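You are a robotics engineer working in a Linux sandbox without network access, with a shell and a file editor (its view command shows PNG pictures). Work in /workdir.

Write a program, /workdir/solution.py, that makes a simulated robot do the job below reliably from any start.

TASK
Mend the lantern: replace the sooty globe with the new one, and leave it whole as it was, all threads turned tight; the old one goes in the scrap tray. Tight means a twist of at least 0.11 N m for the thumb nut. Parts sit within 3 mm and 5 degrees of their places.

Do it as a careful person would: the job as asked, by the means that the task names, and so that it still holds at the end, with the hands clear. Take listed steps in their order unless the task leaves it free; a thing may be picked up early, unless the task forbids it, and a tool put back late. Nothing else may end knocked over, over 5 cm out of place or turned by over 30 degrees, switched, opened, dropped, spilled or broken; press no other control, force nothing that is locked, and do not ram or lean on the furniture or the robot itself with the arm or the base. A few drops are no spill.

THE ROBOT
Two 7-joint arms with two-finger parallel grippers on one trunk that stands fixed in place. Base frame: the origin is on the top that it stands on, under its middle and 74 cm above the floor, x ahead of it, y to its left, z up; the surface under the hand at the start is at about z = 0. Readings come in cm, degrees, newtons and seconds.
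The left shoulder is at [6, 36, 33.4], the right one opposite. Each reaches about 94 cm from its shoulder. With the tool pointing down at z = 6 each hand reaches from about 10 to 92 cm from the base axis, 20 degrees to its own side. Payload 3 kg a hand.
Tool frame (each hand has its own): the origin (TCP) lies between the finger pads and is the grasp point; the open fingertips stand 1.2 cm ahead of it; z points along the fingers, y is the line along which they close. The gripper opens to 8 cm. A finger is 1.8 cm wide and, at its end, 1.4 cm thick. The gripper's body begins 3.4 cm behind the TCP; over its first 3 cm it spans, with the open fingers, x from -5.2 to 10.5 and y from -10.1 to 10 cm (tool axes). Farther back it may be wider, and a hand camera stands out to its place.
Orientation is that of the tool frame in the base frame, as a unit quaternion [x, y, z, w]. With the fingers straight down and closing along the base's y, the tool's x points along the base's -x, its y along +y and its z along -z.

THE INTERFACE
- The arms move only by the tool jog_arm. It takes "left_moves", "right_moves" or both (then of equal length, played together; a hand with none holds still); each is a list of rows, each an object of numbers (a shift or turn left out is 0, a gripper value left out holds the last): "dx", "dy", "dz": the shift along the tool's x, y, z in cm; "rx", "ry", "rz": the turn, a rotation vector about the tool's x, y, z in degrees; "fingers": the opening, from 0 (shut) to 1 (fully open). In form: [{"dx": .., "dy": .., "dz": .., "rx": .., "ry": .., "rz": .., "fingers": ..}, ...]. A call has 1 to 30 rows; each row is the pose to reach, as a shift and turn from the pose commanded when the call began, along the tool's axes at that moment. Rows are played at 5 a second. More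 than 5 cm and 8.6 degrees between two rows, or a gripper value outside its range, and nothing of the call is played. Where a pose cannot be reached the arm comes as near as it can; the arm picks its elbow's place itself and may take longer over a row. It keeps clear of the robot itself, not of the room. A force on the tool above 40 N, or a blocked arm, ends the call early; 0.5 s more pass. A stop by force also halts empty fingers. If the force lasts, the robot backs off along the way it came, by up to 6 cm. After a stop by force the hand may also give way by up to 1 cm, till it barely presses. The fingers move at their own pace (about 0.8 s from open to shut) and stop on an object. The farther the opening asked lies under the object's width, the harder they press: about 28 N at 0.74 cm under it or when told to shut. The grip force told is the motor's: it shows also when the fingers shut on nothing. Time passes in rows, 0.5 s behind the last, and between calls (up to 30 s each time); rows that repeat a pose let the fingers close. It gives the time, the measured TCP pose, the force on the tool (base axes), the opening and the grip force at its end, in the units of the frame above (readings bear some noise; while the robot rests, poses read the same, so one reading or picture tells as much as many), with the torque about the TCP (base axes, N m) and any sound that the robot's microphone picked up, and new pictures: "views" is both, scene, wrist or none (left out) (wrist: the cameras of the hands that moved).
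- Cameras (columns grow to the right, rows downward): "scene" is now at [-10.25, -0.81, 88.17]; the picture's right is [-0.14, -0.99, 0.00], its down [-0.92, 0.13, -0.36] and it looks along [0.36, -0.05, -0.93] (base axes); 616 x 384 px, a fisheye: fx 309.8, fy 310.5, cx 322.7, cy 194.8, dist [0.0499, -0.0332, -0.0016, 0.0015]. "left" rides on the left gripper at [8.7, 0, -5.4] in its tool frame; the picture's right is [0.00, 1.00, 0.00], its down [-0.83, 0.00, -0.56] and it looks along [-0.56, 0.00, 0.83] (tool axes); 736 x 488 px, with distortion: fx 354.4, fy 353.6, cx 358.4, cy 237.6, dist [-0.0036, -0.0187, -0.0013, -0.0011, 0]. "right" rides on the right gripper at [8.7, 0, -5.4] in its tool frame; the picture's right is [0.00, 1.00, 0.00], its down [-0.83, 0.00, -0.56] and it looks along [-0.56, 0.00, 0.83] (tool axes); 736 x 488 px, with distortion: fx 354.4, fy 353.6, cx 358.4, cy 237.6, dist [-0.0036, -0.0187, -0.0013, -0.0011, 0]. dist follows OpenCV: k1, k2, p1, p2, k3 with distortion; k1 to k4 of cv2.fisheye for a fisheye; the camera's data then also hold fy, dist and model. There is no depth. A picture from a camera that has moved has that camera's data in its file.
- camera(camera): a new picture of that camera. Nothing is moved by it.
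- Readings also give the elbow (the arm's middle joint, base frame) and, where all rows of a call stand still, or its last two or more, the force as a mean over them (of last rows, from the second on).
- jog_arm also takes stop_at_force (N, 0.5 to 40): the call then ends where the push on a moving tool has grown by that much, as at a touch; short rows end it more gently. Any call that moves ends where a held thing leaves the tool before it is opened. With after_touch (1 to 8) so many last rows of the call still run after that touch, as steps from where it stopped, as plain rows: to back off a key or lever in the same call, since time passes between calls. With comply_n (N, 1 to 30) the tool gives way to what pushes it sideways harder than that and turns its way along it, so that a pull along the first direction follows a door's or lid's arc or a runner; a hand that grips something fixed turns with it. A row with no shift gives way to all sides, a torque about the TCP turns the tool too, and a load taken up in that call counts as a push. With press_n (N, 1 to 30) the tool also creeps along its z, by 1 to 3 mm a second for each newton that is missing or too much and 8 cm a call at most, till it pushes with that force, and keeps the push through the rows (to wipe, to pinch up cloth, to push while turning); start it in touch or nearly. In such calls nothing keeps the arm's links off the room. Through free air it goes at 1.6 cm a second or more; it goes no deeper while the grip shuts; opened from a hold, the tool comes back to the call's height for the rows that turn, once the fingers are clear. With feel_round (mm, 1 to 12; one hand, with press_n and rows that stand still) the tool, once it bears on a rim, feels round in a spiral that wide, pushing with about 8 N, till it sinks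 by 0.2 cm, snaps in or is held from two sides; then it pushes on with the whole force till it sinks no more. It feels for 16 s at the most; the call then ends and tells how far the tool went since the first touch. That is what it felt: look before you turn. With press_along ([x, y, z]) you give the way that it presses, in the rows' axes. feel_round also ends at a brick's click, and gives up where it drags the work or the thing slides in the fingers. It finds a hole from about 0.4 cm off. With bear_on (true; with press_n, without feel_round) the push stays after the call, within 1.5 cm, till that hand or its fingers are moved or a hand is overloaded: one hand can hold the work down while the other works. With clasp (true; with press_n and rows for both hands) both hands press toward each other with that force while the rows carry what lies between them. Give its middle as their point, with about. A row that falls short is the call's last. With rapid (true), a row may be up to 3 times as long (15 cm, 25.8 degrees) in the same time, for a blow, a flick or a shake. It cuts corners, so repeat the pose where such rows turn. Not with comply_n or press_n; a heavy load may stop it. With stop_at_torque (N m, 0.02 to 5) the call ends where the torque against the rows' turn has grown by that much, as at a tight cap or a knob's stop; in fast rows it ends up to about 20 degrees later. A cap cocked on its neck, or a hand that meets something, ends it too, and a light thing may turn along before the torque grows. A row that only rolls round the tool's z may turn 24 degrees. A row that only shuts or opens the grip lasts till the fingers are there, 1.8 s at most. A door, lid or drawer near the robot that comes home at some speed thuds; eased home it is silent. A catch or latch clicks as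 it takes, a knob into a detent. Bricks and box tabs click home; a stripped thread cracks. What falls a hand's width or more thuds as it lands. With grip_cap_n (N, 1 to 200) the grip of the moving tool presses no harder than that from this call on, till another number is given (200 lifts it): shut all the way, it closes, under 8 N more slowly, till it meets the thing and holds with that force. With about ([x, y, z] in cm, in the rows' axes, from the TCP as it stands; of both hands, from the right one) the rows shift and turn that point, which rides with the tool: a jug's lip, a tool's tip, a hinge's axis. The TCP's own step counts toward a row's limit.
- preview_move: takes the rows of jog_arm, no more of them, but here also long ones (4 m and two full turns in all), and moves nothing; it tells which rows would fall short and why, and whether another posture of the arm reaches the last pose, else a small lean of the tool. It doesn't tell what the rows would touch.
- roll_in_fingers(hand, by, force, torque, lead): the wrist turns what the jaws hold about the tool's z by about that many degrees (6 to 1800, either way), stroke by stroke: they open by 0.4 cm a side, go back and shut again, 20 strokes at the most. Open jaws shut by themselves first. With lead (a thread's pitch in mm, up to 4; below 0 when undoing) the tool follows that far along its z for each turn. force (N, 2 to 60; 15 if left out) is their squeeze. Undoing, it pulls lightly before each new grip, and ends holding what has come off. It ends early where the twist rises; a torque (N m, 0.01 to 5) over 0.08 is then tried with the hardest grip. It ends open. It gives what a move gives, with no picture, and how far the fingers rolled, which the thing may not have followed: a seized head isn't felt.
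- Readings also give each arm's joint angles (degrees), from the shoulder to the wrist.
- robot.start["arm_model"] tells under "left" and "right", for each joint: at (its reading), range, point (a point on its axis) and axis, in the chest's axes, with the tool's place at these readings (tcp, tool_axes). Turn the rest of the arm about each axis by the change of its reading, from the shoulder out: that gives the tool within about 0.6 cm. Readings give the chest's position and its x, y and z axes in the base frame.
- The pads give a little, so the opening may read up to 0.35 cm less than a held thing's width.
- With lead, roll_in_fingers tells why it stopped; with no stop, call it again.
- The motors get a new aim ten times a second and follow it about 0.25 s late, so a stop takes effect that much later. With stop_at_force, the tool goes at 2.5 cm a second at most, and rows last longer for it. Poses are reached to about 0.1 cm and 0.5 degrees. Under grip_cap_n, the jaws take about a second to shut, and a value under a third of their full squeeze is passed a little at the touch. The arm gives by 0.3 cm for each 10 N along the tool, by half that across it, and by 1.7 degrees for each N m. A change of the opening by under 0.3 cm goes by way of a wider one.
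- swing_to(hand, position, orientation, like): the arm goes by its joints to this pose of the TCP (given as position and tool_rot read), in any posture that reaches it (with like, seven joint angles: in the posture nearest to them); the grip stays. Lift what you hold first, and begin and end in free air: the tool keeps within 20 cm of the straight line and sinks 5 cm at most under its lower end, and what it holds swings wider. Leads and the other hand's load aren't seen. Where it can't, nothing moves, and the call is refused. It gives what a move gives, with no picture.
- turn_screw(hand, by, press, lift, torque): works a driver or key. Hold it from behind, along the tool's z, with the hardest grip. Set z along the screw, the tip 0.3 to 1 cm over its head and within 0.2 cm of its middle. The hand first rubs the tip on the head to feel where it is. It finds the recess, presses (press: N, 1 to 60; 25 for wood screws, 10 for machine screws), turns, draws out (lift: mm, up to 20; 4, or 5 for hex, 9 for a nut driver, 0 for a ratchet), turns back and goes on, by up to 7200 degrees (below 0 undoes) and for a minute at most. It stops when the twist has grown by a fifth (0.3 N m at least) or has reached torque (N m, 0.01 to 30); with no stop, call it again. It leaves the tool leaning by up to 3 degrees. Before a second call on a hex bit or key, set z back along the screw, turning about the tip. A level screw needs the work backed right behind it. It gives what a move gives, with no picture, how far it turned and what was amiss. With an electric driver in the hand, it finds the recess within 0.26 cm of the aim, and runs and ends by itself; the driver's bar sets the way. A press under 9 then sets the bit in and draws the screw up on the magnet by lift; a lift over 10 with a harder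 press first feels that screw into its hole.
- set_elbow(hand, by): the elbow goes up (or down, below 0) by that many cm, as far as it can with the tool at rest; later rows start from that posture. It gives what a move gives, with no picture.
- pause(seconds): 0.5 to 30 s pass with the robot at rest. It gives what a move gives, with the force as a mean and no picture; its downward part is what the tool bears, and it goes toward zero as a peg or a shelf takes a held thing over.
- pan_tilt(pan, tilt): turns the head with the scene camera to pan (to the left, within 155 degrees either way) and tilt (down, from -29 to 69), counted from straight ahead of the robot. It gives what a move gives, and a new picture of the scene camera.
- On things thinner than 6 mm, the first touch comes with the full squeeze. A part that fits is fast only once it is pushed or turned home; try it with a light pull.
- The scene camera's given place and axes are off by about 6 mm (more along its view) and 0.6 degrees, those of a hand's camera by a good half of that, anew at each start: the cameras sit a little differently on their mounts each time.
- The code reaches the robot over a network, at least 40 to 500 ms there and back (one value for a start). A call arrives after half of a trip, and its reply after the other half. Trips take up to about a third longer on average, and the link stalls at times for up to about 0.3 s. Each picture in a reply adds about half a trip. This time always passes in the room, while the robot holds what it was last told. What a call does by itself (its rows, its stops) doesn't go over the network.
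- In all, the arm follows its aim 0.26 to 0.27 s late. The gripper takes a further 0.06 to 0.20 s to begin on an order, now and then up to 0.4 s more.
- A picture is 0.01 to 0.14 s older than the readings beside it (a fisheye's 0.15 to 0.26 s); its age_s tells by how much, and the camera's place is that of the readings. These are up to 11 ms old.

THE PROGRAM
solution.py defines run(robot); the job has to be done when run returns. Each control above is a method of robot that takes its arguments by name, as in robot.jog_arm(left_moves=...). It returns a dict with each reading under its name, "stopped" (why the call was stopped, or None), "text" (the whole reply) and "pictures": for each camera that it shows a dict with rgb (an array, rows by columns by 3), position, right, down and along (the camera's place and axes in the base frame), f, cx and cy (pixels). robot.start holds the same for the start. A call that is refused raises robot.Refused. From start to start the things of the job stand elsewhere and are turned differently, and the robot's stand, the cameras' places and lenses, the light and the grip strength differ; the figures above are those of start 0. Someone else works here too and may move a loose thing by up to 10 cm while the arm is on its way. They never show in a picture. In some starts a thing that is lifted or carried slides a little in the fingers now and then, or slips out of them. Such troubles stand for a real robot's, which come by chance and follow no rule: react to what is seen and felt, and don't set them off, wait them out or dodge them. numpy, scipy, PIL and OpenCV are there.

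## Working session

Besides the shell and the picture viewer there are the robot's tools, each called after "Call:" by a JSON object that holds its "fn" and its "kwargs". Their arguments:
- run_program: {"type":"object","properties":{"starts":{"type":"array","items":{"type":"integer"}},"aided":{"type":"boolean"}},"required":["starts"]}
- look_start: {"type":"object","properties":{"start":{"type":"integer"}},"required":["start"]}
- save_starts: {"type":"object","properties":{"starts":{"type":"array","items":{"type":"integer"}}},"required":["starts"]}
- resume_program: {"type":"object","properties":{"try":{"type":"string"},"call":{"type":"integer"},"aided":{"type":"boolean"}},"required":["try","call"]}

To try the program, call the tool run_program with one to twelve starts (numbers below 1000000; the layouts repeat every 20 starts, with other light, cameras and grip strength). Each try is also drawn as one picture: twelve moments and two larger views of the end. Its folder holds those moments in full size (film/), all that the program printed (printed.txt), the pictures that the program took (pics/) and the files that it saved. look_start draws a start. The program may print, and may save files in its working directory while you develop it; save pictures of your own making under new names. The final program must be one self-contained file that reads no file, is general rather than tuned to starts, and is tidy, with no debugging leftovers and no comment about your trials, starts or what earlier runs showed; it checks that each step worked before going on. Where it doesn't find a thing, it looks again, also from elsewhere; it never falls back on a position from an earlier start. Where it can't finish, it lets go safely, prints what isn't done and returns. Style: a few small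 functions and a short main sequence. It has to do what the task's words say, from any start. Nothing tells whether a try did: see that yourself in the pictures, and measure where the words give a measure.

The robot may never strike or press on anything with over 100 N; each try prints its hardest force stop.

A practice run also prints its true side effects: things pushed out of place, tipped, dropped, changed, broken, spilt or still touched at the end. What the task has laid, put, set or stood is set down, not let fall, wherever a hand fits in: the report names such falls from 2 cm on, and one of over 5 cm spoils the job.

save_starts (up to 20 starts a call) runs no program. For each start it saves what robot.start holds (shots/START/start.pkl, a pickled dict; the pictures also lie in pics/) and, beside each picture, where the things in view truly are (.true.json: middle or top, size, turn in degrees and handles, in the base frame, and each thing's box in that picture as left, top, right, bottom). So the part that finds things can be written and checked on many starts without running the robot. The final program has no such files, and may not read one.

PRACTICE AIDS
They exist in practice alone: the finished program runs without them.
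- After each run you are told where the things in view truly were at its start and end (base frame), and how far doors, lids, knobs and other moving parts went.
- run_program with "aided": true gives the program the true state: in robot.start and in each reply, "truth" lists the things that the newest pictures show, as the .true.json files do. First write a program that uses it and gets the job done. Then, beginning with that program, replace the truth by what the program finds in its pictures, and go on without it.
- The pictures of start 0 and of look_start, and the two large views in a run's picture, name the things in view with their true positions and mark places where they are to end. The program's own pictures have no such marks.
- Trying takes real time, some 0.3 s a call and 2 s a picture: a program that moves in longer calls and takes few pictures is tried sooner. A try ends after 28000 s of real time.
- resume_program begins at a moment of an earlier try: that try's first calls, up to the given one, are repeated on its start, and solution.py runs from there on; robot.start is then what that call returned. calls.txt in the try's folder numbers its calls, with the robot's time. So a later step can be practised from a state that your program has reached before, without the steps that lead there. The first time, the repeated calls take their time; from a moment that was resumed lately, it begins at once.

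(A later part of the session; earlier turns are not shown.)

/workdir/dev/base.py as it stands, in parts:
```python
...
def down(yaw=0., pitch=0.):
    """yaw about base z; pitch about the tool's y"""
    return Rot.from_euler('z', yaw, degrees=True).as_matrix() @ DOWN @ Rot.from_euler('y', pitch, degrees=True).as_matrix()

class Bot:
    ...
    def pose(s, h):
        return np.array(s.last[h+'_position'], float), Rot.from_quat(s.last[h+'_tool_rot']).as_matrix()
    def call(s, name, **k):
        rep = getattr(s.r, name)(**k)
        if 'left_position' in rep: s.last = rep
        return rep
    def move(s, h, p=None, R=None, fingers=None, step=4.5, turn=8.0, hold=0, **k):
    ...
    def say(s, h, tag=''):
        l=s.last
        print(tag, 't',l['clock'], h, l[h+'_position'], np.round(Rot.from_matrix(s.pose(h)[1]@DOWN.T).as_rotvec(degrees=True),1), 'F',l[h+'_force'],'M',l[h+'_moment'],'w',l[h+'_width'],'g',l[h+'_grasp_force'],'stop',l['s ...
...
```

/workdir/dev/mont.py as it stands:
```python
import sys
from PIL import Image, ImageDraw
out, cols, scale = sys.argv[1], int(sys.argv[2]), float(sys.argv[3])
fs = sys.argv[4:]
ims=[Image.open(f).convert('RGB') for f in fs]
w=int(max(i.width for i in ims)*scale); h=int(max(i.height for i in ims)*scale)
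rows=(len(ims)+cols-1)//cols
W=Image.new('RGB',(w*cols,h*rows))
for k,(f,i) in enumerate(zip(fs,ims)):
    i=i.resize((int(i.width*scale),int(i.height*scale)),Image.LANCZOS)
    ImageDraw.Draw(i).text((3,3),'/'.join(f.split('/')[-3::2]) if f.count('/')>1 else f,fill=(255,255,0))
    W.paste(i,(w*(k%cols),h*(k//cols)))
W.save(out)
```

Call:
{"fn": "run_program", "kwargs": {"starts": [0]}}

```text
start 0: the program ran to its end; ended at 32 s after 25 calls; force stops 0; side effects: none; picture: runs/004_start0/film.png
truly, at the start (base frame, cm): gas lantern middle [25.0, 5.0, 10.4], turned -98.0 degrees; new globe middle [10.4, 15.8, 3.1], turned 119.0 degrees; hood middle [25.0, 5.0, 17.7], turned -98.0 degrees; thumb nut middle [25.0, 5.0, 20.1], turned -98.0 degrees; sooty globe middle [25.0, 5.0, 13.5], turned -98.0 degrees; scrap tray top [26.4, -11.7, 0.4], turned -83.0 degrees; leaflet middle [56.8, -12.7, 13.3], turned -91.0 degrees
truly, at the end (base frame, cm): gas lantern middle [25.0, 5.0, 10.4], turned -98.0 degrees; new globe middle [10.4, 15.8, 3.1], turned 119.0 degrees; hood middle [25.0, 5.0, 17.7], turned -98.0 degrees; thumb nut middle [25.0, 5.0, 20.1], turned -98.0 degrees; sooty globe middle [25.0, 5.0, 13.5], turned -98.0 degrees; scrap tray top [26.4, -11.7, 0.4], turned -83.0 degrees; scrap tray middle [26.4, -11.7, 1.5], turned -83.0 degrees; leaflet middle [56.8, -12.7, 13.3], turned -91.0 degrees
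-12.01, 14.17] [  0.2 -20.1  -0.1] F [-0.2, 1.0, -0.4] M [0.03, -0.02, -0.01] w 8.01 g 0.1 stop None
 t 19.2 right [34.96, -12.0, 29.93] [ 0.5 -0.2  0.3] F [0.3, 0.0, -0.5] M [-0.01, -0.01, 0.02] w 8.01 g 0.1 stop None
 t 22.2 right [24.77, -7.96, 21.84] [ 19.6 -19.2  88.2] F [0.3, 0.0, 0.4] M [-0.01, 0.01, -0.04] w 8.01 g 0.0 stop None
 t 24.0 right [25.12, -6.01, 11.0] [ 42.5 -43.1  82.3] F [-1.4, 0.1, -0.1] M [0.0, 0.0, 0.03] w 8.01 g 0.1 stop None
 t 27.3 right [24.98, -10.11, 29.93] [-0.1  0.1 44.9] F [-1.0, 0.9, 0.3] M [-0.02, -0.01, 0.0] w 8.01 g 0.0 stop None
 t 30.6 right [24.87, 5.04, 32.02] [-0.2  0.2 45.4] F [0.0, -0.7, -0.6] M [-0.02, -0.01, -0.02] w 8.01 g 0.0 stop None
clock: 30.6
left_position: [40.07, 34.87, 35.26]
left_tool_rot: [-0.001, 1.0, 0.003, 0.0]
left_force: [0.0, -0.2, 0.4]
left_moment: [0.01, -0.01, -0.02]
left_width: 8.0
left_grasp_force: 0.0
left_joint angles: [-64.4, -67.0, 50.3, 147.4, 44.9, 89.0, -39.8]
left_elbow: [0.28, 9.0, 50.41]
right_position: [24.87, 5.04, 32.02]
right_tool_rot: [-0.386, 0.923, -0.002, -0.002]
right_force: [0.0, -0.7, -0.6]
right_moment: [-0.02, -0.01, -0.02]
right_width: 8.01
right_grasp_force: 0.0
right_joint angles: [85.9, -16.4, -19.7, 137.3, -6.4, 58.7, 25.0]
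right_elbow: [8.74, -37.5, 65.71]
right joints allow a turn about the tool's z of: [0.0, -270.0]
chest position: [-0.01, 0.0, 33.4]
chest axes: [[1.0, 0.0001, 0.0], [-0.0001, 1.0, 0.0], [0.0, 0.0, 1.0]]
head pan, tilt: [-8.0, 68.8]
 t 31.4 right [24.88, 5.0, 32.04] [-0.1  0.2 45.4] F [0.1, 0.0, 0.0] M [-0.04, -0.03, -0.01] w 8.01 g 0.0 stop None
clock: 31.4
left_position: [40.08, 34.85, 35.26]
left_tool_rot: [-0.001, 1.0, 0.003, 0.0]
left_force: [-0.2, 0.2, -0.3]
left_moment: [-0.03, 0.01, 0.01]
left_width: 8.0
left_grasp_force: 0.1
left_joint angles: [-64.4, -67.0, 50.3, 147.4, 44.9, 89.1, -39.8]
left_elbow: [0.28, 9.0, 50.41]
right_position: [24.88, 5.0, 32.04]
right_tool_rot: [-0.386, 0.923, -0.001, -0.002]
right_force: [0.1, 0.0, 0.0]
right_moment: [-0.04, -0.03, -0.01]
right_width: 8.01
right_grasp_force: 0.0
right_joint angles: [85.9, -16.6, -19.7, 137.4, -6.4, 58.6, 25.0]
right_elbow: [8.94, -37.93, 65.92]
right hand out of reach, approached as far as the arm can: row 1 (row 1: the arm would meet the other arm; short by 4.1 cm and 0.0 degrees)
right joints allow a turn about the tool's z of: [0.0, -270.0]
chest position: [-0.01, -0.01, 33.4]
chest axes: [[1.0, 0.0, 0.0], [0.0, 1.0, 0.0], [0.0, 0.0, 1.0]]
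head pan, tilt: [-8.0, 68.8]
```

```bash
cd /workdir; P=runs/004_start0/pics; cat runs/004_start0/printed.txt | head -14; ls $P; python3 dev/mont.py /tmp/a.png 2 1 $(ls $P/*.png | grep -v 000_ | head -8)
```

```text
 t 3.1 left [24.92, 22.21, 32.16] [  0.5  -0.1 -90.4] F [-0.1, -0.8, 0.0] M [0.02, 0.0, 0.0] w 8.0 g 0.0 stop None
 t 5.1 left [25.19, 18.34, 25.2] [-13.4 -13.  -89.1] F [0.7, -0.1, 0.1] M [0.0, -0.01, -0.02] w 8.0 g 0.1 stop None
 t 6.1 left [25.18, 18.37, 25.08] [-14.  -13.4 -88.9] F [-1.0, -0.1, 0.5] M [0.01, -0.02, 0.02] w 8.0 g 0.0 stop None
 t 7.1 left [25.31, 18.25, 24.98] [-14.  -13.4 -88.9] F [0.3, -0.3, -0.1] M [-0.01, 0.01, 0.01] w 8.0 g 0.0 stop None
 t 8.2 left [25.4, 18.23, 24.81] [-14.7 -13.7 -88.9] F [-0.5, 0.0, -0.4] M [-0.01, -0.01, 0.02] w 8.0 g 0.0 stop None
 t 9.6 left [29.9, 24.96, 34.62] [ -0.4  -0.1 -90. ] F [0.3, -0.1, 0.8] M [0.0, -0.02, -0.01] w 8.0 g 0.0 stop None
 t 12.8 left [40.06, 34.84, 35.26] [0.3 0.  0.2] F [-0.5, 0.0, -0.2] M [-0.02, 0.0, 0.03] w 8.0 g 0.2 stop None
 t 14.4 right [39.96, -11.83, 35.03] [ 0.1 -0.3  0. ] F [-0.2, -0.9, 0.0] M [-0.02, 0.0, 0.01] w 8.01 g 0.0 stop None
 t 15.7 right [38.91, -12.25, 24.0] [-0.3 -9.5 -0.1] F [0.3, 0.4, -0.2] M [0.03, 0.0, -0.03] w 8.01 g 0.0 stop None
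 t 17.3 right [41.24, -12.01, 14.17] [  0.2 -20.1  -0.1] F [-0.2, 1.0, -0.4] M [0.03, -0.02, -0.01] w 8.01 g 0.1 stop None
 t 19.2 right [34.96, -12.0, 29.93] [ 0.5 -0.2  0.3] F [0.3, 0.0, -0.5] M [-0.01, -0.01, 0.02] w 8.01 g 0.1 stop None
 t 22.2 right [24.77, -7.96, 21.84] [ 19.6 -19.2  88.2] F [0.3, 0.0, 0.4] M [-0.01, 0.01, -0.04] w 8.01 g 0.0 stop None
 t 24.0 right [25.12, -6.01, 11.0] [ 42.5 -43.1  82.3] F [-1.4, 0.1, -0.1] M [0.0, 0.0, 0.03] w 8.01 g 0.1 stop None
 t 27.3 right [24.98, -10.11, 29.93] [-0.1  0.1 44.9] F [-1.0, 0.9, 0.3] M [-0.02, -0.01, 0.0] w 8.01 g 0.0 stop None
000_left.json
000_left.png
000_right.json
000_right.png
000_scene.json
000_scene.png
004_left.json
004_left.png
006_left.json
006_left.png
008_left.json
008_left.png
010_left.json
010_left.png
016_right.json
016_right.png
018_right.json
018_right.png
022_right.json
022_right.png
024_right.json
024_right.png
029_right.json
029_right.png
```

View /tmp/a.png

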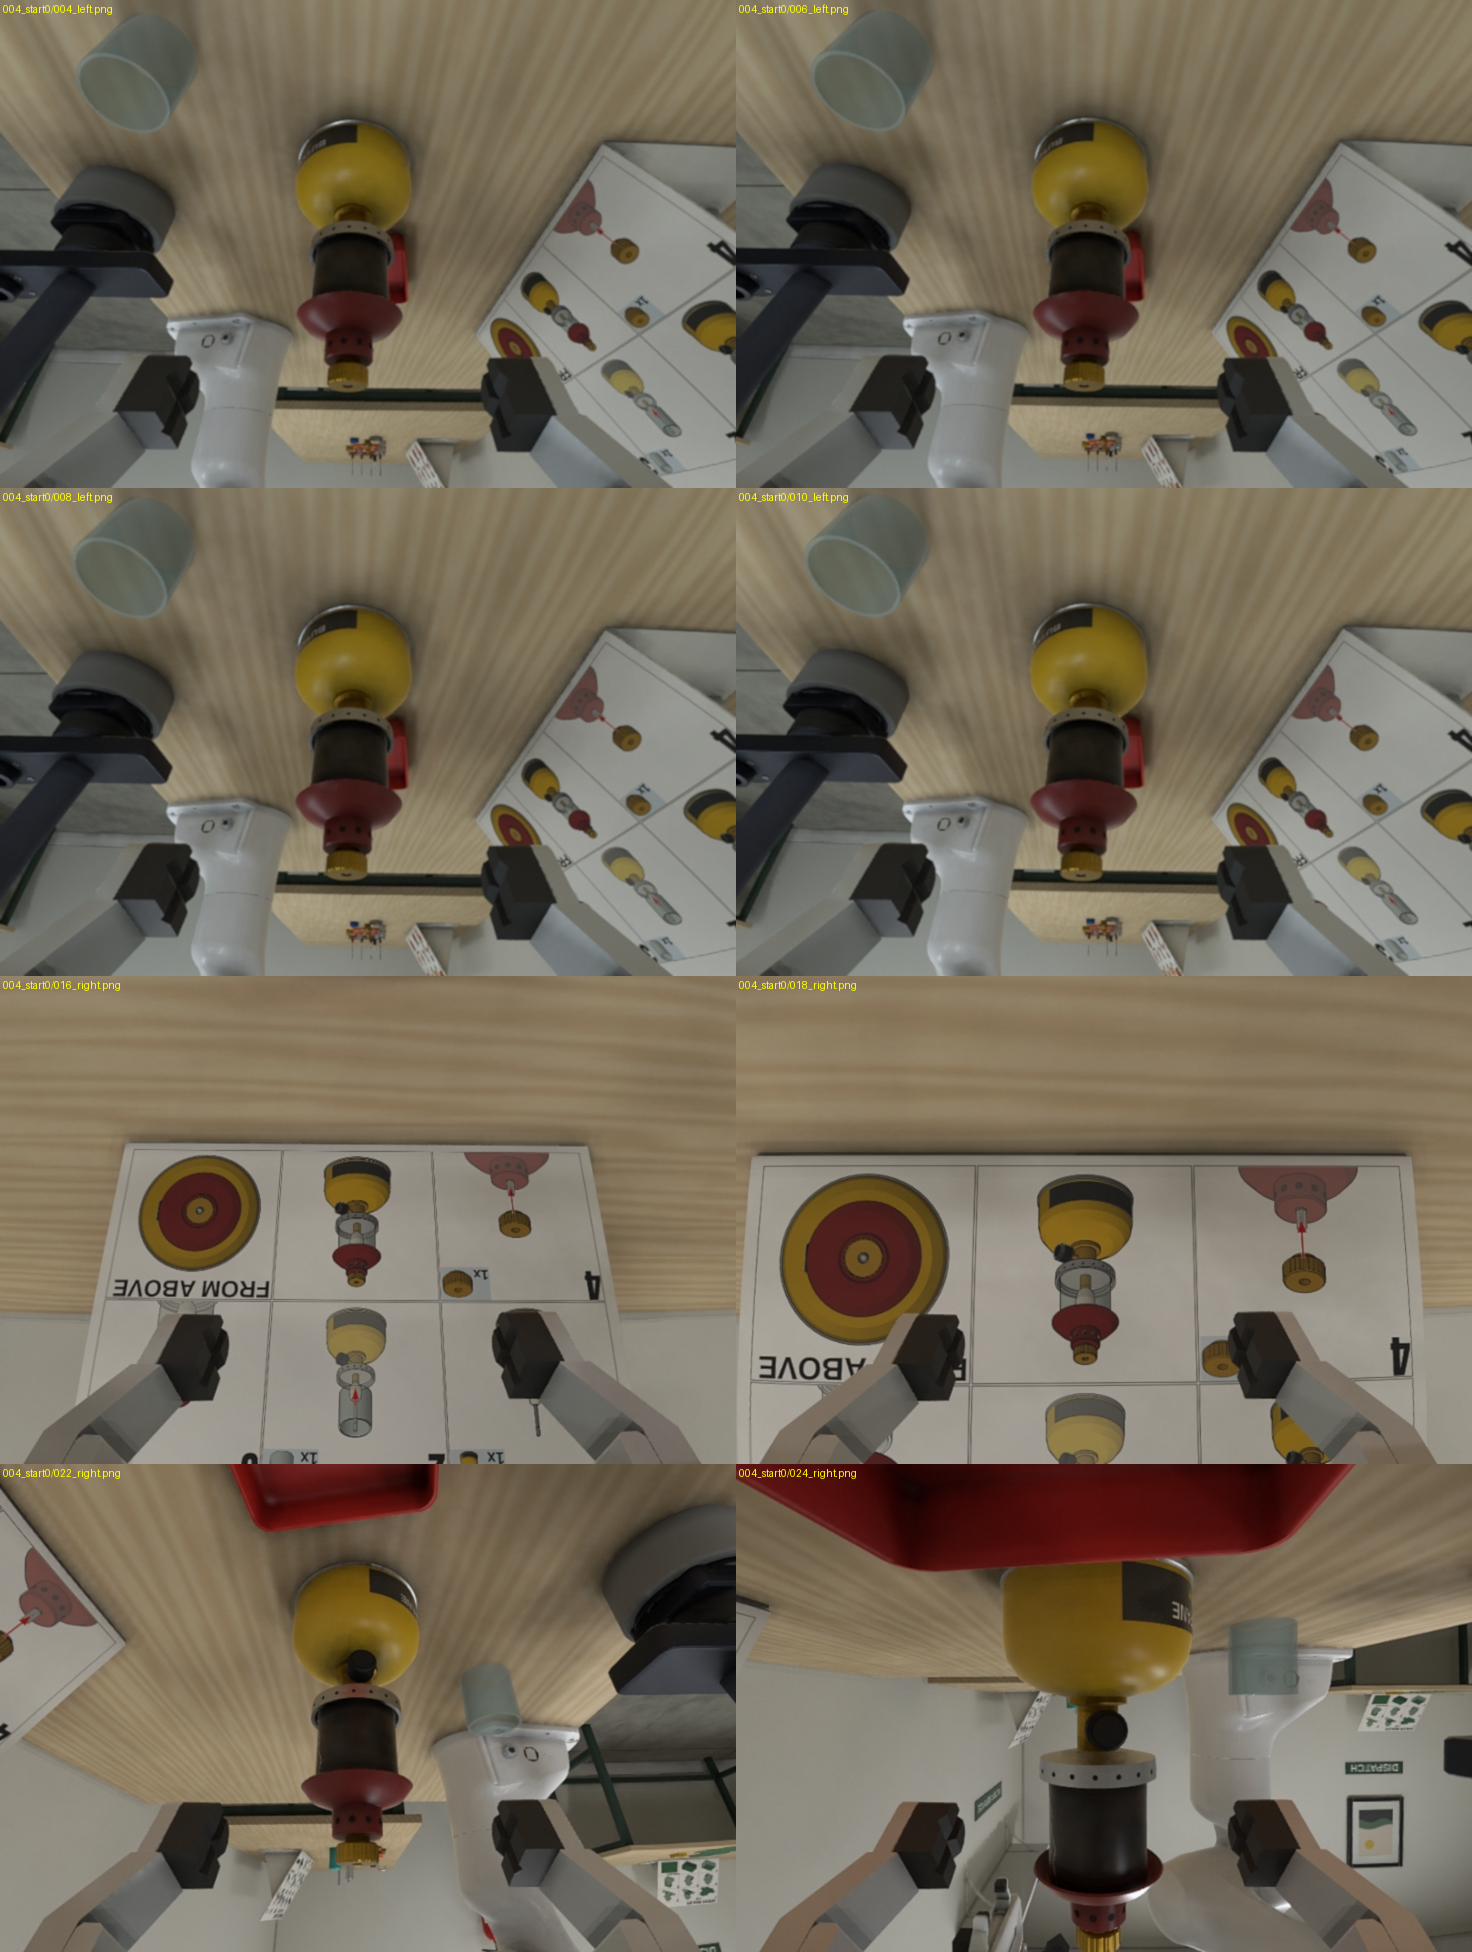

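```bash
cd /workdir; cat >> dev/base.py <<'EOF'
def tr(b, cam='right', names=('gas lantern','thumb nut','hood')):
    r=b.call('camera',camera=cam)
    for o in r['truth']:
        if o['name'] in names: print('     ',o['name'],o.get('centre'),o['yaw'],o.get('tilt'),o.get('foot_top_z'))
def extra(rep):
    keep=[l for l in rep['text'].split('\n') if not l.startswith(('left_','right_','chest','head pan','clock'))]
    print('      >>', ' | '.join(keep), {k:v for k,v in rep.items() if not k.startswith(('left_','right_','chest','head pan','clock','text','pictures','truth'))})
EOF
cat > dev/e1.py <<'EOF'
def run(robot):
    b = Bot(robot); h='right'
    b.move('left', [40,50,42], down(0,0)); b.say('left')
    b.move(h, [25,5,32], down(45,0)); b.say(h)
    b.move(h, [25,5,24], down(45,0), hold=2); b.say(h); tr(b)
    b.move(h, [25,5,20.8], down(45,0), fingers=0.5, hold=2); b.say(h); tr(b)
    b.move(h, [25,5,20.8], down(45,0), hold=2); b.say(h); tr(b)
    b.move(h, fingers=0, hold=3, grip_cap_n=15); b.say(h); tr(b); extra(b.last)
    for i in range(4):
        r=b.call('roll_in_fingers', hand=h, by=-360, lead=-1.0); b.say(h); extra(r); tr(b)
        if r['right_grasp_force']>3: break
EOF
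cat dev/base.py dev/e1.py > solution.py
```

```text
(no output)
```

Call:
{"fn": "run_program", "kwargs": {"starts": [0], "aided": true}}

```text
start 0: the program ran to its end; ended at 138 s after 18 calls; force stops 0; side effects: none; picture: runs/005_start0/film.png
truly, at the start (base frame, cm): gas lantern middle [25.0, 5.0, 10.4], turned -98.0 degrees; new globe middle [10.4, 15.8, 3.1], turned 119.0 degrees; hood middle [25.0, 5.0, 17.7], turned -98.0 degrees; thumb nut middle [25.0, 5.0, 20.1], turned -98.0 degrees; sooty globe middle [25.0, 5.0, 13.5], turned -98.0 degrees; scrap tray top [26.4, -11.7, 0.4], turned -83.0 degrees; leaflet middle [56.8, -12.7, 13.3], turned -91.0 degrees
truly, at the end (base frame, cm): gas lantern middle [24.8, 5.3, 10.4], turned -121.0 degrees; new globe middle [10.4, 15.8, 3.1], turned 119.0 degrees; hood middle [24.8, 5.3, 17.7], turned -121.0 degrees; thumb nut middle [24.8, 5.3, 20.1], turned -121.0 degrees; sooty globe middle [24.8, 5.3, 13.5], turned -121.0 degrees; scrap tray top [26.4, -11.7, 0.4], turned -83.0 degrees; scrap tray middle [26.4, -11.7, 1.5], turned -83.0 degrees; leaflet middle [56.8, -12.7, 13.3], turned -91.0 degrees
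-0.01, 0.01] w 4.02 g 0.0 stop None
      gas lantern [25.0, 5.0, 10.4] -98.0 0 [0.0, 20.7]
      hood [25.0, 5.0, 17.7] -98.0 0 [16.1, 19.3]
      thumb nut [25.0, 5.0, 20.1] -98.0 0 [19.3, 20.8]
 t 8.6 right [25.09, 5.03, 20.72] [ 0.2 -0.2 44.7] F [0.2, 0.0, 0.2] M [0.0, 0.04, 0.0] w 4.02 g 0.2 stop None
      gas lantern [25.0, 5.0, 10.4] -98.0 0 [0.0, 20.7]
      hood [25.0, 5.0, 17.7] -98.0 0 [16.1, 19.3]
      thumb nut [25.0, 5.0, 20.1] -98.0 0 [19.3, 20.8]
 t 11.0 right [25.09, 5.03, 20.71] [ 0.2 -0.2 44.7] F [0.0, 0.1, -0.3] M [-0.03, -0.01, -0.01] w 2.53 g 13.5 stop None
      gas lantern [25.0, 5.0, 10.4] -98.0 0 [0.0, 20.7]
      hood [25.0, 5.0, 17.7] -98.0 0 [16.1, 19.3]
      thumb nut [25.0, 5.0, 20.1] -98.0 0 [19.3, 20.8]
      >> right joints allow a turn about the tool's z of: [100.0, -230.0] {'stopped': None, "right joints allow a turn about the tool's z of": [100.0, -230.0]}
 t 35.4 right [25.02, 5.11, 20.74] [-0.000e+00  1.000e-01 -1.353e+02] F [0.9, 1.2, 0.0] M [0.02, -0.02, -0.05] w 3.97 g 0.1 stop None
      >> fingers rolled: -360.0 | strokes: 3 {'stopped': None, 'fingers rolled': -360.0, 'strokes': 3}
      gas lantern [25.0, 5.1, 10.4] -121.0 0 [0.0, 20.7]
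      hood [25.0, 5.1, 17.7] -121.0 0 [16.1, 19.3]
      thumb nut [25.0, 5.1, 20.1] -121.0 0 [19.3, 20.8]
 t 68.6 right [25.09, 5.18, 20.72] [-4.000e-01 -1.000e-01 -1.355e+02] F [0.4, -0.4, 0.7] M [-0.01, 0.0, -0.03] w 3.9 g 0.0 stop None
      >> fingers rolled: -360.0 | strokes: 3 {'stopped': None, 'fingers rolled': -360.0, 'strokes': 3}
      gas lantern [25.0, 5.1, 10.4] -121.0 0 [0.0, 20.7]
      hood [25.0, 5.1, 17.7] -121.0 0 [16.1, 19.3]
      thumb nut [25.0, 5.1, 20.1] -121.0 0 [19.3, 20.8]
 t 102.7 right [24.98, 5.32, 20.69] [-3.000e-01 -1.000e-01 -1.357e+02] F [-0.1, 0.1, 0.8] M [0.02, -0.02, 0.0] w 3.9 g 0.0 stop None
      >> fingers rolled: -360.0 | strokes: 3 {'stopped': None, 'fingers rolled': -360.0, 'strokes': 3}
      gas lantern [24.9, 5.3, 10.4] -121.0 0 [0.0, 20.7]
      hood [24.9, 5.3, 17.7] -121.0 0 [16.1, 19.3]
      thumb nut [24.9, 5.3, 20.1] -121.0 0 [19.3, 20.8]
 t 137.3 right [24.88, 5.42, 20.74] [  -0.    -0.4 -135.7] F [0.2, 0.9, -0.3] M [-0.03, 0.03, -0.02] w 3.9 g 0.0 stop None
      >> fingers rolled: -360.0 | strokes: 3 {'stopped': None, 'fingers rolled': -360.0, 'strokes': 3}
      gas lantern [24.8, 5.3, 10.4] -121.0 0 [0.0, 20.7]
      hood [24.8, 5.3, 17.7] -121.0 0 [16.1, 19.3]
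      thumb nut [24.8, 5.3, 20.1] -121.0 0 [19.3, 20.8]
```

```bash
cd /workdir; cat > dev/e1.py <<'EOF'
def run(robot):
    b = Bot(robot); h='right'
    b.move('left', [40,50,42], down(0,0)); b.say('left')
    b.move(h, [25,5,32], down(-45,0)); b.say(h)
    b.move(h, [25,5,24], down(-45,0), hold=2); b.say(h)
    b.move(h, [25,5,20.8], down(-45,0), fingers=0.5, hold=2); b.say(h)
    b.move(h, [25,5,20.8], down(-45,0), hold=2); b.say(h)
    b.move(h, fingers=0, hold=3, grip_cap_n=200); b.say(h); tr(b); extra(b.last)
    b.call('pause',seconds=1); b.say(h)
    b.call('jog_arm', right_moves=[{}]*8, press_n=15); b.say(h); extra(b.last)
    for i in range(8):
        b.call('jog_arm', right_moves=[{'rz':-1},{'rz':-2},{'rz':-3},{'rz':-3},{'rz':-3},{'rz':-3}], press_n=15); b.say(h); extra(b.last); tr(b,names=('gas lantern','thumb nut'))
    for i in range(3):
        b.call('jog_arm', right_moves=[{'rz':-5*k} for k in (1,2,3,4,5,6,6,6,6)], press_n=15); b.say(h); extra(b.last); tr(b,names=('gas lantern','thumb nut'))
    b.move(h, fingers=0.5, hold=3); b.say(h); tr(b)
    for i in range(6):
        r=b.call('roll_in_fingers', hand=h, by=-360, lead=-1.0); b.say(h); extra(r); tr(b)
        if r['right_grasp_force']>3: break
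EOF
cat dev/base.py dev/e1.py > solution.py
```

```text
(no output)
```

Call:
{"fn": "run_program", "kwargs": {"starts": [0], "aided": true}}

```text
start 0: the program ran to its end; ended at 231 s after 45 calls; force stops 0; side effects: lantern nut is still touched; picture: runs/006_start0/film.png
truly, at the start (base frame, cm): gas lantern middle [25.0, 5.0, 10.4], turned -98.0 degrees; new globe middle [10.4, 15.8, 3.1], turned 119.0 degrees; hood middle [25.0, 5.0, 17.7], turned -98.0 degrees; thumb nut middle [25.0, 5.0, 20.1], turned -98.0 degrees; sooty globe middle [25.0, 5.0, 13.5], turned -98.0 degrees; scrap tray top [26.4, -11.7, 0.4], turned -83.0 degrees; leaflet middle [56.8, -12.7, 13.3], turned -91.0 degrees
truly, at the end (base frame, cm): gas lantern middle [25.3, 5.2, 10.4], turned -83.0 degrees; new globe middle [10.4, 15.8, 3.1], turned 119.0 degrees; hood middle [25.3, 5.2, 17.7], turned -68.0 degrees; thumb nut middle [25.2, 5.2, 21.1], turned 22.0 degrees; sooty globe middle [25.3, 5.2, 13.5], turned -83.0 degrees; scrap tray top [26.4, -11.7, 0.4], turned -83.0 degrees; scrap tray middle [26.4, -11.7, 1.5], turned -83.0 degrees; leaflet middle [56.8, -12.7, 13.3], turned -91.0 degrees
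.8]
 t 66.0 right [25.2, 5.21, 20.63] [ 1.000e-01 -5.000e-01 -1.115e+02] F [0.4, 0.2, 0.1] M [0.01, -0.01, -0.06] w 4.0 g 0.1 stop None
      >> fingers rolled: -360.0 | strokes: 3 {'stopped': None, 'fingers rolled': -360.0, 'strokes': 3}
      gas lantern [25.2, 5.2, 10.4] -91.0 0 [0.0, 20.7]
      hood [25.3, 5.2, 17.7] -75.0 0 [16.1, 19.3]
      thumb nut [25.2, 5.2, 20.2] 21.0 0 [19.4, 20.9]
 t 99.2 right [25.21, 5.12, 20.66] [ 4.00e-01 -1.00e-01 -1.12e+02] F [0.8, -0.1, -0.1] M [-0.01, 0.05, 0.02] w 4.0 g 0.0 stop None
      >> fingers rolled: -360.0 | strokes: 3 {'stopped': None, 'fingers rolled': -360.0, 'strokes': 3}
      gas lantern [25.2, 5.2, 10.4] -90.0 0 [0.0, 20.7]
      hood [25.3, 5.1, 17.7] -75.0 0 [16.1, 19.3]
      thumb nut [25.2, 5.2, 20.3] 22.0 0 [19.5, 21.0]
 t 132.9 right [25.28, 5.16, 20.77] [   0.3    0.4 -112.4] F [-0.1, -0.1, -0.5] M [-0.01, -0.01, 0.0] w 3.88 g 0.1 stop None
      >> fingers rolled: -360.0 | strokes: 3 {'stopped': None, 'fingers rolled': -360.0, 'strokes': 3}
      gas lantern [25.3, 5.2, 10.4] -86.0 0 [0.0, 20.7]
      hood [25.3, 5.2, 17.7] -71.0 0 [16.1, 19.3]
      thumb nut [25.3, 5.2, 20.4] 22.0 0 [19.6, 21.1]
 t 166.0 right [25.27, 5.15, 20.83] [-1.000e-01  1.000e-01 -1.126e+02] F [0.3, 0.1, 0.6] M [-0.01, 0.0, 0.0] w 3.88 g 0.1 stop None
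      >> fingers rolled: -360.0 | strokes: 3 {'stopped': None, 'fingers rolled': -360.0, 'strokes': 3}
      gas lantern [25.3, 5.2, 10.4] -87.0 0 [0.0, 20.7]
      hood [25.3, 5.1, 17.7] -71.0 0 [16.1, 19.3]
      thumb nut [25.3, 5.2, 20.5] 22.0 0 [19.7, 21.2]
 t 199.4 right [25.24, 5.15, 20.86] [-7.000e-01 -1.000e-01 -1.127e+02] F [-0.1, 0.5, 1.4] M [-0.02, -0.01, -0.01] w 3.88 g 0.2 stop None
      >> fingers rolled: -360.0 | strokes: 3 {'stopped': None, 'fingers rolled': -360.0, 'strokes': 3}
      gas lantern [25.3, 5.2, 10.4] -84.0 0 [0.0, 20.7]
      hood [25.3, 5.2, 17.7] -68.0 0 [16.1, 19.3]
      thumb nut [25.3, 5.2, 20.6] 22.0 0 [19.8, 21.3]
 t 231.1 right [25.24, 5.22, 21.38] [  -0.4   -0.3 -112.6] F [0.0, 0.5, -0.8] M [-0.02, 0.0, 0.04] w 2.49 g 13.2 stop it has come off its thread and is still held
      >> fingers rolled: -360.0 | strokes: 3 | stopped: it has come off its thread and is still held {'stopped': 'it has come off its thread and is still held', 'fingers rolled': -360.0, 'strokes': 3}
      gas lantern [25.3, 5.2, 10.4] -83.0 0 [0.0, 20.7]
      hood [25.3, 5.2, 17.7] -68.0 0 [16.1, 19.3]
      thumb nut [25.2, 5.2, 21.1] 22.0 1 [20.3, 21.9]
```

```bash
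cd /workdir; cat $(ls -d runs/*|tail -1)/printed.txt | cut -c1-230 | grep -v "joints allow"
```

```text
 t 2.2 left [40.06, 49.94, 41.96] [0. 0. 0.] F [-0.1, -0.8, 0.0] M [-0.01, -0.03, 0.0] w 8.0 g 0.1 stop None
 t 4.7 right [24.82, 4.8, 32.21] [ -0.1  -0.4 -45. ] F [-0.2, -0.6, 0.9] M [0.0, 0.0, 0.0] w 8.01 g 0.1 stop None
 t 6.1 right [24.87, 5.2, 24.03] [  0.1   0.4 -44.8] F [-0.1, 0.5, 0.3] M [0.01, 0.03, -0.01] w 8.01 g 0.1 stop None
 t 7.4 right [25.15, 5.0, 20.82] [  0.1   0.4 -44.8] F [-0.3, -0.1, -0.2] M [-0.02, -0.01, 0.04] w 4.0 g 0.1 stop None
 t 8.6 right [25.02, 5.04, 20.69] [ -0.2  -0.4 -45.4] F [-0.4, -0.1, -0.2] M [-0.02, 0.0, -0.02] w 4.0 g 0.1 stop None
 t 10.5 right [25.02, 5.03, 20.69] [ -0.2  -0.4 -45.4] F [-0.4, -1.6, 0.5] M [0.04, -0.01, -0.03] w 2.5 g 28.2 stop None
      gas lantern [25.1, 5.0, 10.4] -98.0 0 [0.0, 20.7]
      hood [25.1, 5.0, 17.7] -98.0 0 [16.1, 19.3]
      thumb nut [25.1, 5.0, 20.1] -98.0 0 [19.3, 20.8]
 t 12.3 right [25.02, 5.04, 20.69] [ -0.2  -0.4 -45.4] F [-0.7, -0.3, 0.7] M [0.02, 0.01, -0.03] w 2.5 g 28.0 stop None
 t 14.5 right [25.14, 5.14, 20.55] [ -0.2  -0.5 -45.5] F [-3.1, -5.8, 13.8] M [-0.09, 0.03, -0.05] w 2.5 g 28.0 stop None
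 t 16.4 right [25.19, 5.17, 20.55] [  0.   -0.5 -42.7] F [0.9, -3.1, 13.7] M [-0.17, 0.13, -0.18] w 2.5 g 28.2 stop None
      gas lantern [25.3, 5.1, 10.4] -95.0 0 [0.0, 20.7]
      thumb nut [25.3, 5.1, 20.0] -94.0 0 [19.3, 20.8]
 t 18.4 right [25.19, 5.18, 20.54] [  0.1  -0.5 -39.5] F [-0.5, -4.9, 16.8] M [-0.21, 0.1, -0.15] w 2.5 g 27.7 stop None
      gas lantern [25.3, 5.1, 10.4] -95.0 0 [0.0, 20.7]
      thumb nut [25.3, 5.1, 20.0] -91.0 0 [19.3, 20.8]
 t 20.5 right [25.2, 5.18, 20.54] [  0.1  -0.5 -36.8] F [-0.2, -2.6, 14.1] M [-0.11, 0.09, -0.16] w 2.5 g 28.6 stop None
      gas lantern [25.3, 5.1, 10.4] -94.0 0 [0.0, 20.7]
      thumb nut [25.3, 5.1, 20.1] -88.0 0 [19.3, 20.8]
 t 22.5 right [25.2, 5.19, 20.54] [  0.1  -0.5 -33.7] F [-0.7, -4.1, 16.1] M [-0.15, 0.12, -0.17] w 2.5 g 28.4 stop None
      gas lantern [25.3, 5.1, 10.4] -94.0 0 [0.0, 20.7]
      thumb nut [25.3, 5.1, 20.1] -85.0 0 [19.3, 20.8]
 t 24.6 right [25.22, 5.21, 20.54] [  0.1  -0.6 -30.5] F [0.5, 1.4, 12.9] M [-0.15, 0.15, -0.12] w 2.5 g 28.2 stop None
      gas lantern [25.3, 5.2, 10.4] -94.0 0 [0.0, 20.7]
      thumb nut [25.3, 5.2, 20.1] -82.0 0 [19.3, 20.8]
 t 26.6 right [25.22, 5.2, 20.54] [  0.1  -0.5 -27.8] F [0.0, 0.5, 13.8] M [-0.23, 0.18, -0.11] w 2.5 g 27.6 stop None
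      gas lantern [25.3, 5.2, 10.4] -94.0 0 [0.0, 20.7]
      thumb nut [25.3, 5.2, 20.1] -79.0 0 [19.3, 20.8]
 t 28.6 right [25.22, 5.2, 20.54] [  0.1  -0.5 -24.4] F [0.6, 1.0, 14.0] M [-0.18, 0.07, -0.09] w 2.5 g 28.1 stop None
      gas lantern [25.3, 5.2, 10.4] -94.0 0 [0.0, 20.7]
      thumb nut [25.3, 5.2, 20.1] -76.0 0 [19.3, 20.8]
 t 30.7 right [25.21, 5.2, 20.54] [  0.   -0.6 -21.6] F [0.6, -0.4, 13.3] M [0.01, 0.12, -0.07] w 2.5 g 27.7 stop None
      gas lantern [25.3, 5.2, 10.4] -94.0 0 [0.0, 20.7]
      thumb nut [25.3, 5.2, 20.1] -73.0 0 [19.3, 20.8]
 t 33.3 right [25.22, 5.18, 20.55] [-0.1 -0.5  8.7] F [-1.8, -3.0, 14.0] M [0.07, 0.08, -0.01] w 2.5 g 27.8 stop None
      gas lantern [25.3, 5.2, 10.4] -94.0 0 [0.0, 20.7]
      thumb nut [25.3, 5.2, 20.1] -42.0 0 [19.3, 20.8]
 t 35.9 right [25.24, 5.16, 20.55] [ 0.  -0.2 38.5] F [1.9, -5.5, 15.7] M [0.04, 0.05, -0.02] w 2.5 g 28.1 stop None
      gas lantern [25.3, 5.2, 10.4] -93.0 0 [0.0, 20.7]
      thumb nut [25.3, 5.2, 20.1] -12.0 0 [19.3, 20.8]
 t 38.6 right [25.26, 5.2, 20.53] [-0.1 -0.5 68.4] F [3.3, 0.3, 13.1] M [0.08, 0.13, -0.07] w 2.5 g 27.9 stop None
      gas lantern [25.3, 5.2, 10.4] -93.0 0 [0.0, 20.7]
      thumb nut [25.3, 5.3, 20.1] 18.0 0 [19.3, 20.8]
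 t 41.0 right [25.29, 5.2, 20.53] [ 0.  -0.4 68.5] F [-0.2, 0.1, 0.8] M [0.01, -0.02, -0.04] w 3.97 g 0.1 stop None
      gas lantern [25.3, 5.2, 10.4] -93.0 0 [0.0, 20.7]
      hood [25.3, 5.2, 17.7] -78.0 0 [16.1, 19.3]
      thumb nut [25.3, 5.2, 20.1] 18.0 0 [19.3, 20.8]
 t 66.0 right [25.2, 5.21, 20.63] [ 1.000e-01 -5.000e-01 -1.115e+02] F [0.4, 0.2, 0.1] M [0.01, -0.01, -0.06] w 4.0 g 0.1 stop None
      >> fingers rolled: -360.0 | strokes: 3 {'stopped': None, 'fingers rolled': -360.0, 'strokes': 3}
      gas lantern [25.2, 5.2, 10.4] -91.0 0 [0.0, 20.7]
      hood [25.3, 5.2, 17.7] -75.0 0 [16.1, 19.3]
      thumb nut [25.2, 5.2, 20.2] 21.0 0 [19.4, 20.9]
 t 99.2 right [25.21, 5.12, 20.66] [ 4.00e-01 -1.00e-01 -1.12e+02] F [0.8, -0.1, -0.1] M [-0.01, 0.05, 0.02] w 4.0 g 0.0 stop None
      >> fingers rolled: -360.0 | strokes: 3 {'stopped': None, 'fingers rolled': -360.0, 'strokes': 3}
      gas lantern [25.2, 5.2, 10.4] -90.0 0 [0.0, 20.7]
      hood [25.3, 5.1, 17.7] -75.0 0 [16.1, 19.3]
      thumb nut [25.2, 5.2, 20.3] 22.0 0 [19.5, 21.0]
 t 132.9 right [25.28, 5.16, 20.77] [   0.3    0.4 -112.4] F [-0.1, -0.1, -0.5] M [-0.01, -0.01, 0.0] w 3.88 g 0.1 stop None
      >> fingers rolled: -360.0 | strokes: 3 {'stopped': None, 'fingers rolled': -360.0, 'strokes': 3}
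      gas lantern [25.3, 5.2, 10.4] -86.0 0 [0.0, 20.7]
      hood [25.3, 5.2, 17.7] -71.0 0 [16.1, 19.3]
      thumb nut [25.3, 5.2, 20.4] 22.0 0 [19.6, 21.1]
 t 166.0 right [25.27, 5.15, 20.83] [-1.000e-01  1.000e-01 -1.126e+02] F [0.3, 0.1, 0.6] M [-0.01, 0.0, 0.0] w 3.88 g 0.1 stop None
      >> fingers rolled: -360.0 | strokes: 3 {'stopped': None, 'fingers rolled': -360.0, 'strokes': 3}
      gas lantern [25.3, 5.2, 10.4] -87.0 0 [0.0, 20.7]
      hood [25.3, 5.1, 17.7] -71.0 0 [16.1, 19.3]
      thumb nut [25.3, 5.2, 20.5] 22.0 0 [19.7, 21.2]
 t 199.4 right [25.24, 5.15, 20.86] [-7.000e-01 -1.000e-01 -1.127e+02] F [-0.1, 0.5, 1.4] M [-0.02, -0.01, -0.01] w 3.88 g 0.2 stop None
      >> fingers rolled: -360.0 | strokes: 3 {'stopped': None, 'fingers rolled': -360.0, 'strokes': 3}
      gas lantern [25.3, 5.2, 10.4] -84.0 0 [0.0, 20.7]
      hood [25.3, 5.2, 17.7] -68.0 0 [16.1, 19.3]
      thumb nut [25.3, 5.2, 20.6] 22.0 0 [19.8, 21.3]
 t 231.1 right [25.24, 5.22, 21.38] [  -0.4   -0.3 -112.6] F [0.0, 0.5, -0.8] M [-0.02, 0.0, 0.04] w 2.49 g 13.2 stop it has come off its thread and is still held
      >> fingers rolled: -360.0 | strokes: 3 | stopped: it has come off its thread and is still held {'stopped': 'it has come off its thread and is still held', 'fingers rolled': -360.0, 'strokes': 3}
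      gas lantern [25.3, 5.2, 10.4] -83.0 0 [0.0, 20.7]
      hood [25.3, 5.2, 17.7] -68.0 0 [16.1, 19.3]
      thumb nut [25.2, 5.2, 21.1] 22.0 1 [20.3, 21.9]
```

```bash
cd /workdir; tail -3 runs/006_start0/calls.txt; cat > dev/e1.py <<'EOF'
ALL=('gas lantern','thumb nut','hood','sooty globe','new globe')
def run(robot):
    b = Bot(robot); h='right'
    b.say(h)
    p,R=b.pose(h)
    b.move(h, p+[0,0,1], R, step=0.3); b.say(h); tr(b)
    b.move(h, p+[0,0,4], R, step=1); b.say(h); tr(b)
    b.move(h, [25.3,5.2,27], down(45)); b.say(h); tr(b)
    b.move(h, [38,-3,27], down(45)); b.say(h)
    b.move(h, [38,-3,3], down(45)); b.say(h)
    b.move(h, [38,-3,1.0], down(45), step=0.2, stop_at_force=3); b.say(h); extra(b.last); tr(b)
    b.move(h, fingers=0.6, hold=2); b.say(h); tr(b)
    b.move(h, [38,-3,6], down(45)); b.say(h); tr(b)
    b.move(h, [38,-3,27], down(45)); b.say(h)
    b.move(h, [25.3,5.2,27], down(45)); b.say(h); tr(b)
    b.move(h, [25.3,5.2,22], down(45), hold=2); b.say(h); tr(b)
    b.move(h, [25.3,5.2,19.2], down(45), step=1, hold=2, stop_at_force=5); b.say(h); tr(b)
    b.move(h, fingers=0, hold=3, grip_cap_n=15); b.say(h); tr(b)
    p,R=b.pose(h)
    b.move(h, p+[0,0,2], R, step=0.5); b.say(h); tr(b)
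    b.move(h, p+[0,0,7], R, step=1); b.say(h); tr(b)
    b.move(h, [37,12,27], down(45)); b.say(h)
    b.move(h, [37,12,5], down(45)); b.say(h)
    b.move(h, [37,12,2], down(45), step=0.2, stop_at_force=3); b.say(h); extra(b.last); tr(b)
    b.move(h, fingers=1, hold=3); b.say(h); tr(b)
    b.move(h, [37,12,8], down(45)); b.say(h); tr(b)
    b.move(h, [37,12,27], down(45)); b.say(h)
    b.move(h, [25.3,5.2,25], down(45), hold=2); b.say(h); tr(b,names=ALL)
    b.move(h, [25.3,5.2,20], down(45), hold=2); b.say(h); tr(b,names=ALL)
EOF
cat dev/base.py dev/e1.py > solution.py
```

```text
43 199.5 s camera
44 231.1 s roll_in_fingers
45 231.2 s camera
```

Call:
{"fn": "resume_program", "kwargs": {"try": "006_start0", "call": 44, "aided": true}}

```text
start 0: the program ran to its end; ended at 269 s after 46 calls; force stops 0; side effects: none; picture: runs/007_start0/film.png
truly, at the start (base frame, cm): gas lantern middle [25.0, 5.0, 10.4], turned -98.0 degrees; new globe middle [10.4, 15.8, 3.1], turned 119.0 degrees; hood middle [25.0, 5.0, 17.7], turned -98.0 degrees; thumb nut middle [25.0, 5.0, 20.1], turned -98.0 degrees; sooty globe middle [25.0, 5.0, 13.5], turned -98.0 degrees; scrap tray top [26.4, -11.7, 0.4], turned -83.0 degrees; leaflet middle [56.8, -12.7, 13.3], turned -91.0 degrees
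truly, at the end (base frame, cm): gas lantern middle [25.3, 5.1, 10.4], turned -59.0 degrees; new globe middle [10.4, 15.8, 3.1], turned 119.0 degrees; hood middle [25.3, 5.0, 17.7], turned -47.0 degrees; thumb nut middle [19.5, 1.8, 1.0], turned 89.0 degrees; sooty globe middle [25.4, 5.0, 13.5], turned -58.0 degrees; scrap tray top [26.4, -11.7, 0.4], turned -83.0 degrees; scrap tray middle [26.4, -11.7, 1.5], turned -83.0 degrees; leaflet middle [56.8, -12.7, 13.3], turned -91.0 degrees
19.3]
      thumb nut [19.5, 1.8, 1.0] 89.0 27 [-0.5, 2.5]
 t 257.2 right [24.33, 4.65, 31.56] [ -0.5  -1.  -32.9] F [-0.4, 0.4, -1.3] M [-0.03, 0.01, -0.05] w 0.01 g 0.1 stop None
 t 258.0 right [24.35, 4.65, 31.46] [ -0.5  -1.  -32.9] F [-0.2, -0.7, 0.2] M [0.0, 0.01, 0.02] w 0.01 g 0.1 stop None
 t 263.0 right [24.09, 4.38, 29.97] [  0.1  -1.  -31.9] F [-1.4, -0.3, -0.8] M [0.01, -0.02, 0.01] w 0.01 g 0.0 stop None
      >> right hand out of reach, approached as far as the arm can: row 3 (row 3: joint 1, 7 at its end (1 is at the shoulder); short by 0.4 cm and 1.0 degrees) | right joints allow a turn about the tool's z of: [360.0, 0.0] {'stopped': None, 'right hand out of reach, approached as far as the arm can': 'row 3 (row 3: joint 1, 7 at its end (1 is at the shoulder); short by 0.4 cm and 1.0 degrees)', "right joints allow a turn about the tool's z of": [360.0, 0.0]}
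      gas lantern [25.3, 5.1, 10.4] -59.0 0 [0.0, 20.7]
      hood [25.3, 5.0, 17.7] -47.0 0 [16.1, 19.3]
      thumb nut [19.5, 1.8, 1.0] 89.0 27 [-0.5, 2.5]
 t 265.2 right [24.1, 4.38, 29.97] [  0.1  -1.  -31.9] F [-0.5, -0.6, 0.8] M [-0.01, -0.03, -0.01] w 8.04 g 0.1 stop None
      gas lantern [25.3, 5.1, 10.4] -59.0 0 [0.0, 20.7]
      hood [25.3, 5.0, 17.7] -47.0 0 [16.1, 19.3]
      thumb nut [19.5, 1.8, 1.0] 89.0 27 [-0.5, 2.5]
 t 266.3 right [24.11, 4.37, 29.87] [  0.1  -1.  -31.9] F [-0.2, 0.5, 0.3] M [-0.02, 0.02, 0.0] w 8.04 g 0.0 stop None
      gas lantern [25.3, 5.1, 10.4] -59.0 0 [0.0, 20.7]
      hood [25.3, 5.0, 17.7] -47.0 0 [16.1, 19.3]
      thumb nut [19.5, 1.8, 1.0] 89.0 27 [-0.5, 2.5]
 t 267.3 right [24.05, 4.32, 29.87] [  0.1  -1.  -31.9] F [-0.2, -0.4, -0.6] M [0.0, 0.0, -0.02] w 8.04 g 0.2 stop None
 t 268.1 right [23.97, 4.3, 29.81] [  0.1  -1.3 -31.7] F [-0.8, 0.3, 0.6] M [0.03, 0.01, 0.0] w 8.04 g 0.1 stop None
      gas lantern [25.3, 5.1, 10.4] -59.0 0 [0.0, 20.7]
      new globe [10.4, 15.8, 3.1] 119.0 0 [0.0, 6.2]
      hood [25.3, 5.0, 17.7] -47.0 0 [16.1, 19.3]
      thumb nut [19.5, 1.8, 1.0] 89.0 27 [-0.5, 2.5]
      sooty globe [25.4, 5.0, 13.5] -58.0 0 [10.4, 16.6]
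 t 269.2 right [23.84, 4.16, 29.75] [  0.1  -1.3 -31.7] F [0.7, -0.2, 0.5] M [0.01, -0.01, 0.01] w 8.04 g 0.0 stop None
      gas lantern [25.3, 5.1, 10.4] -59.0 0 [0.0, 20.7]
      new globe [10.4, 15.8, 3.1] 119.0 0 [0.0, 6.2]
      hood [25.3, 5.0, 17.7] -47.0 0 [16.1, 19.3]
      thumb nut [19.5, 1.8, 1.0] 89.0 27 [-0.5, 2.5]
      sooty globe [25.4, 5.0, 13.5] -58.0 0 [10.4, 16.6]
```

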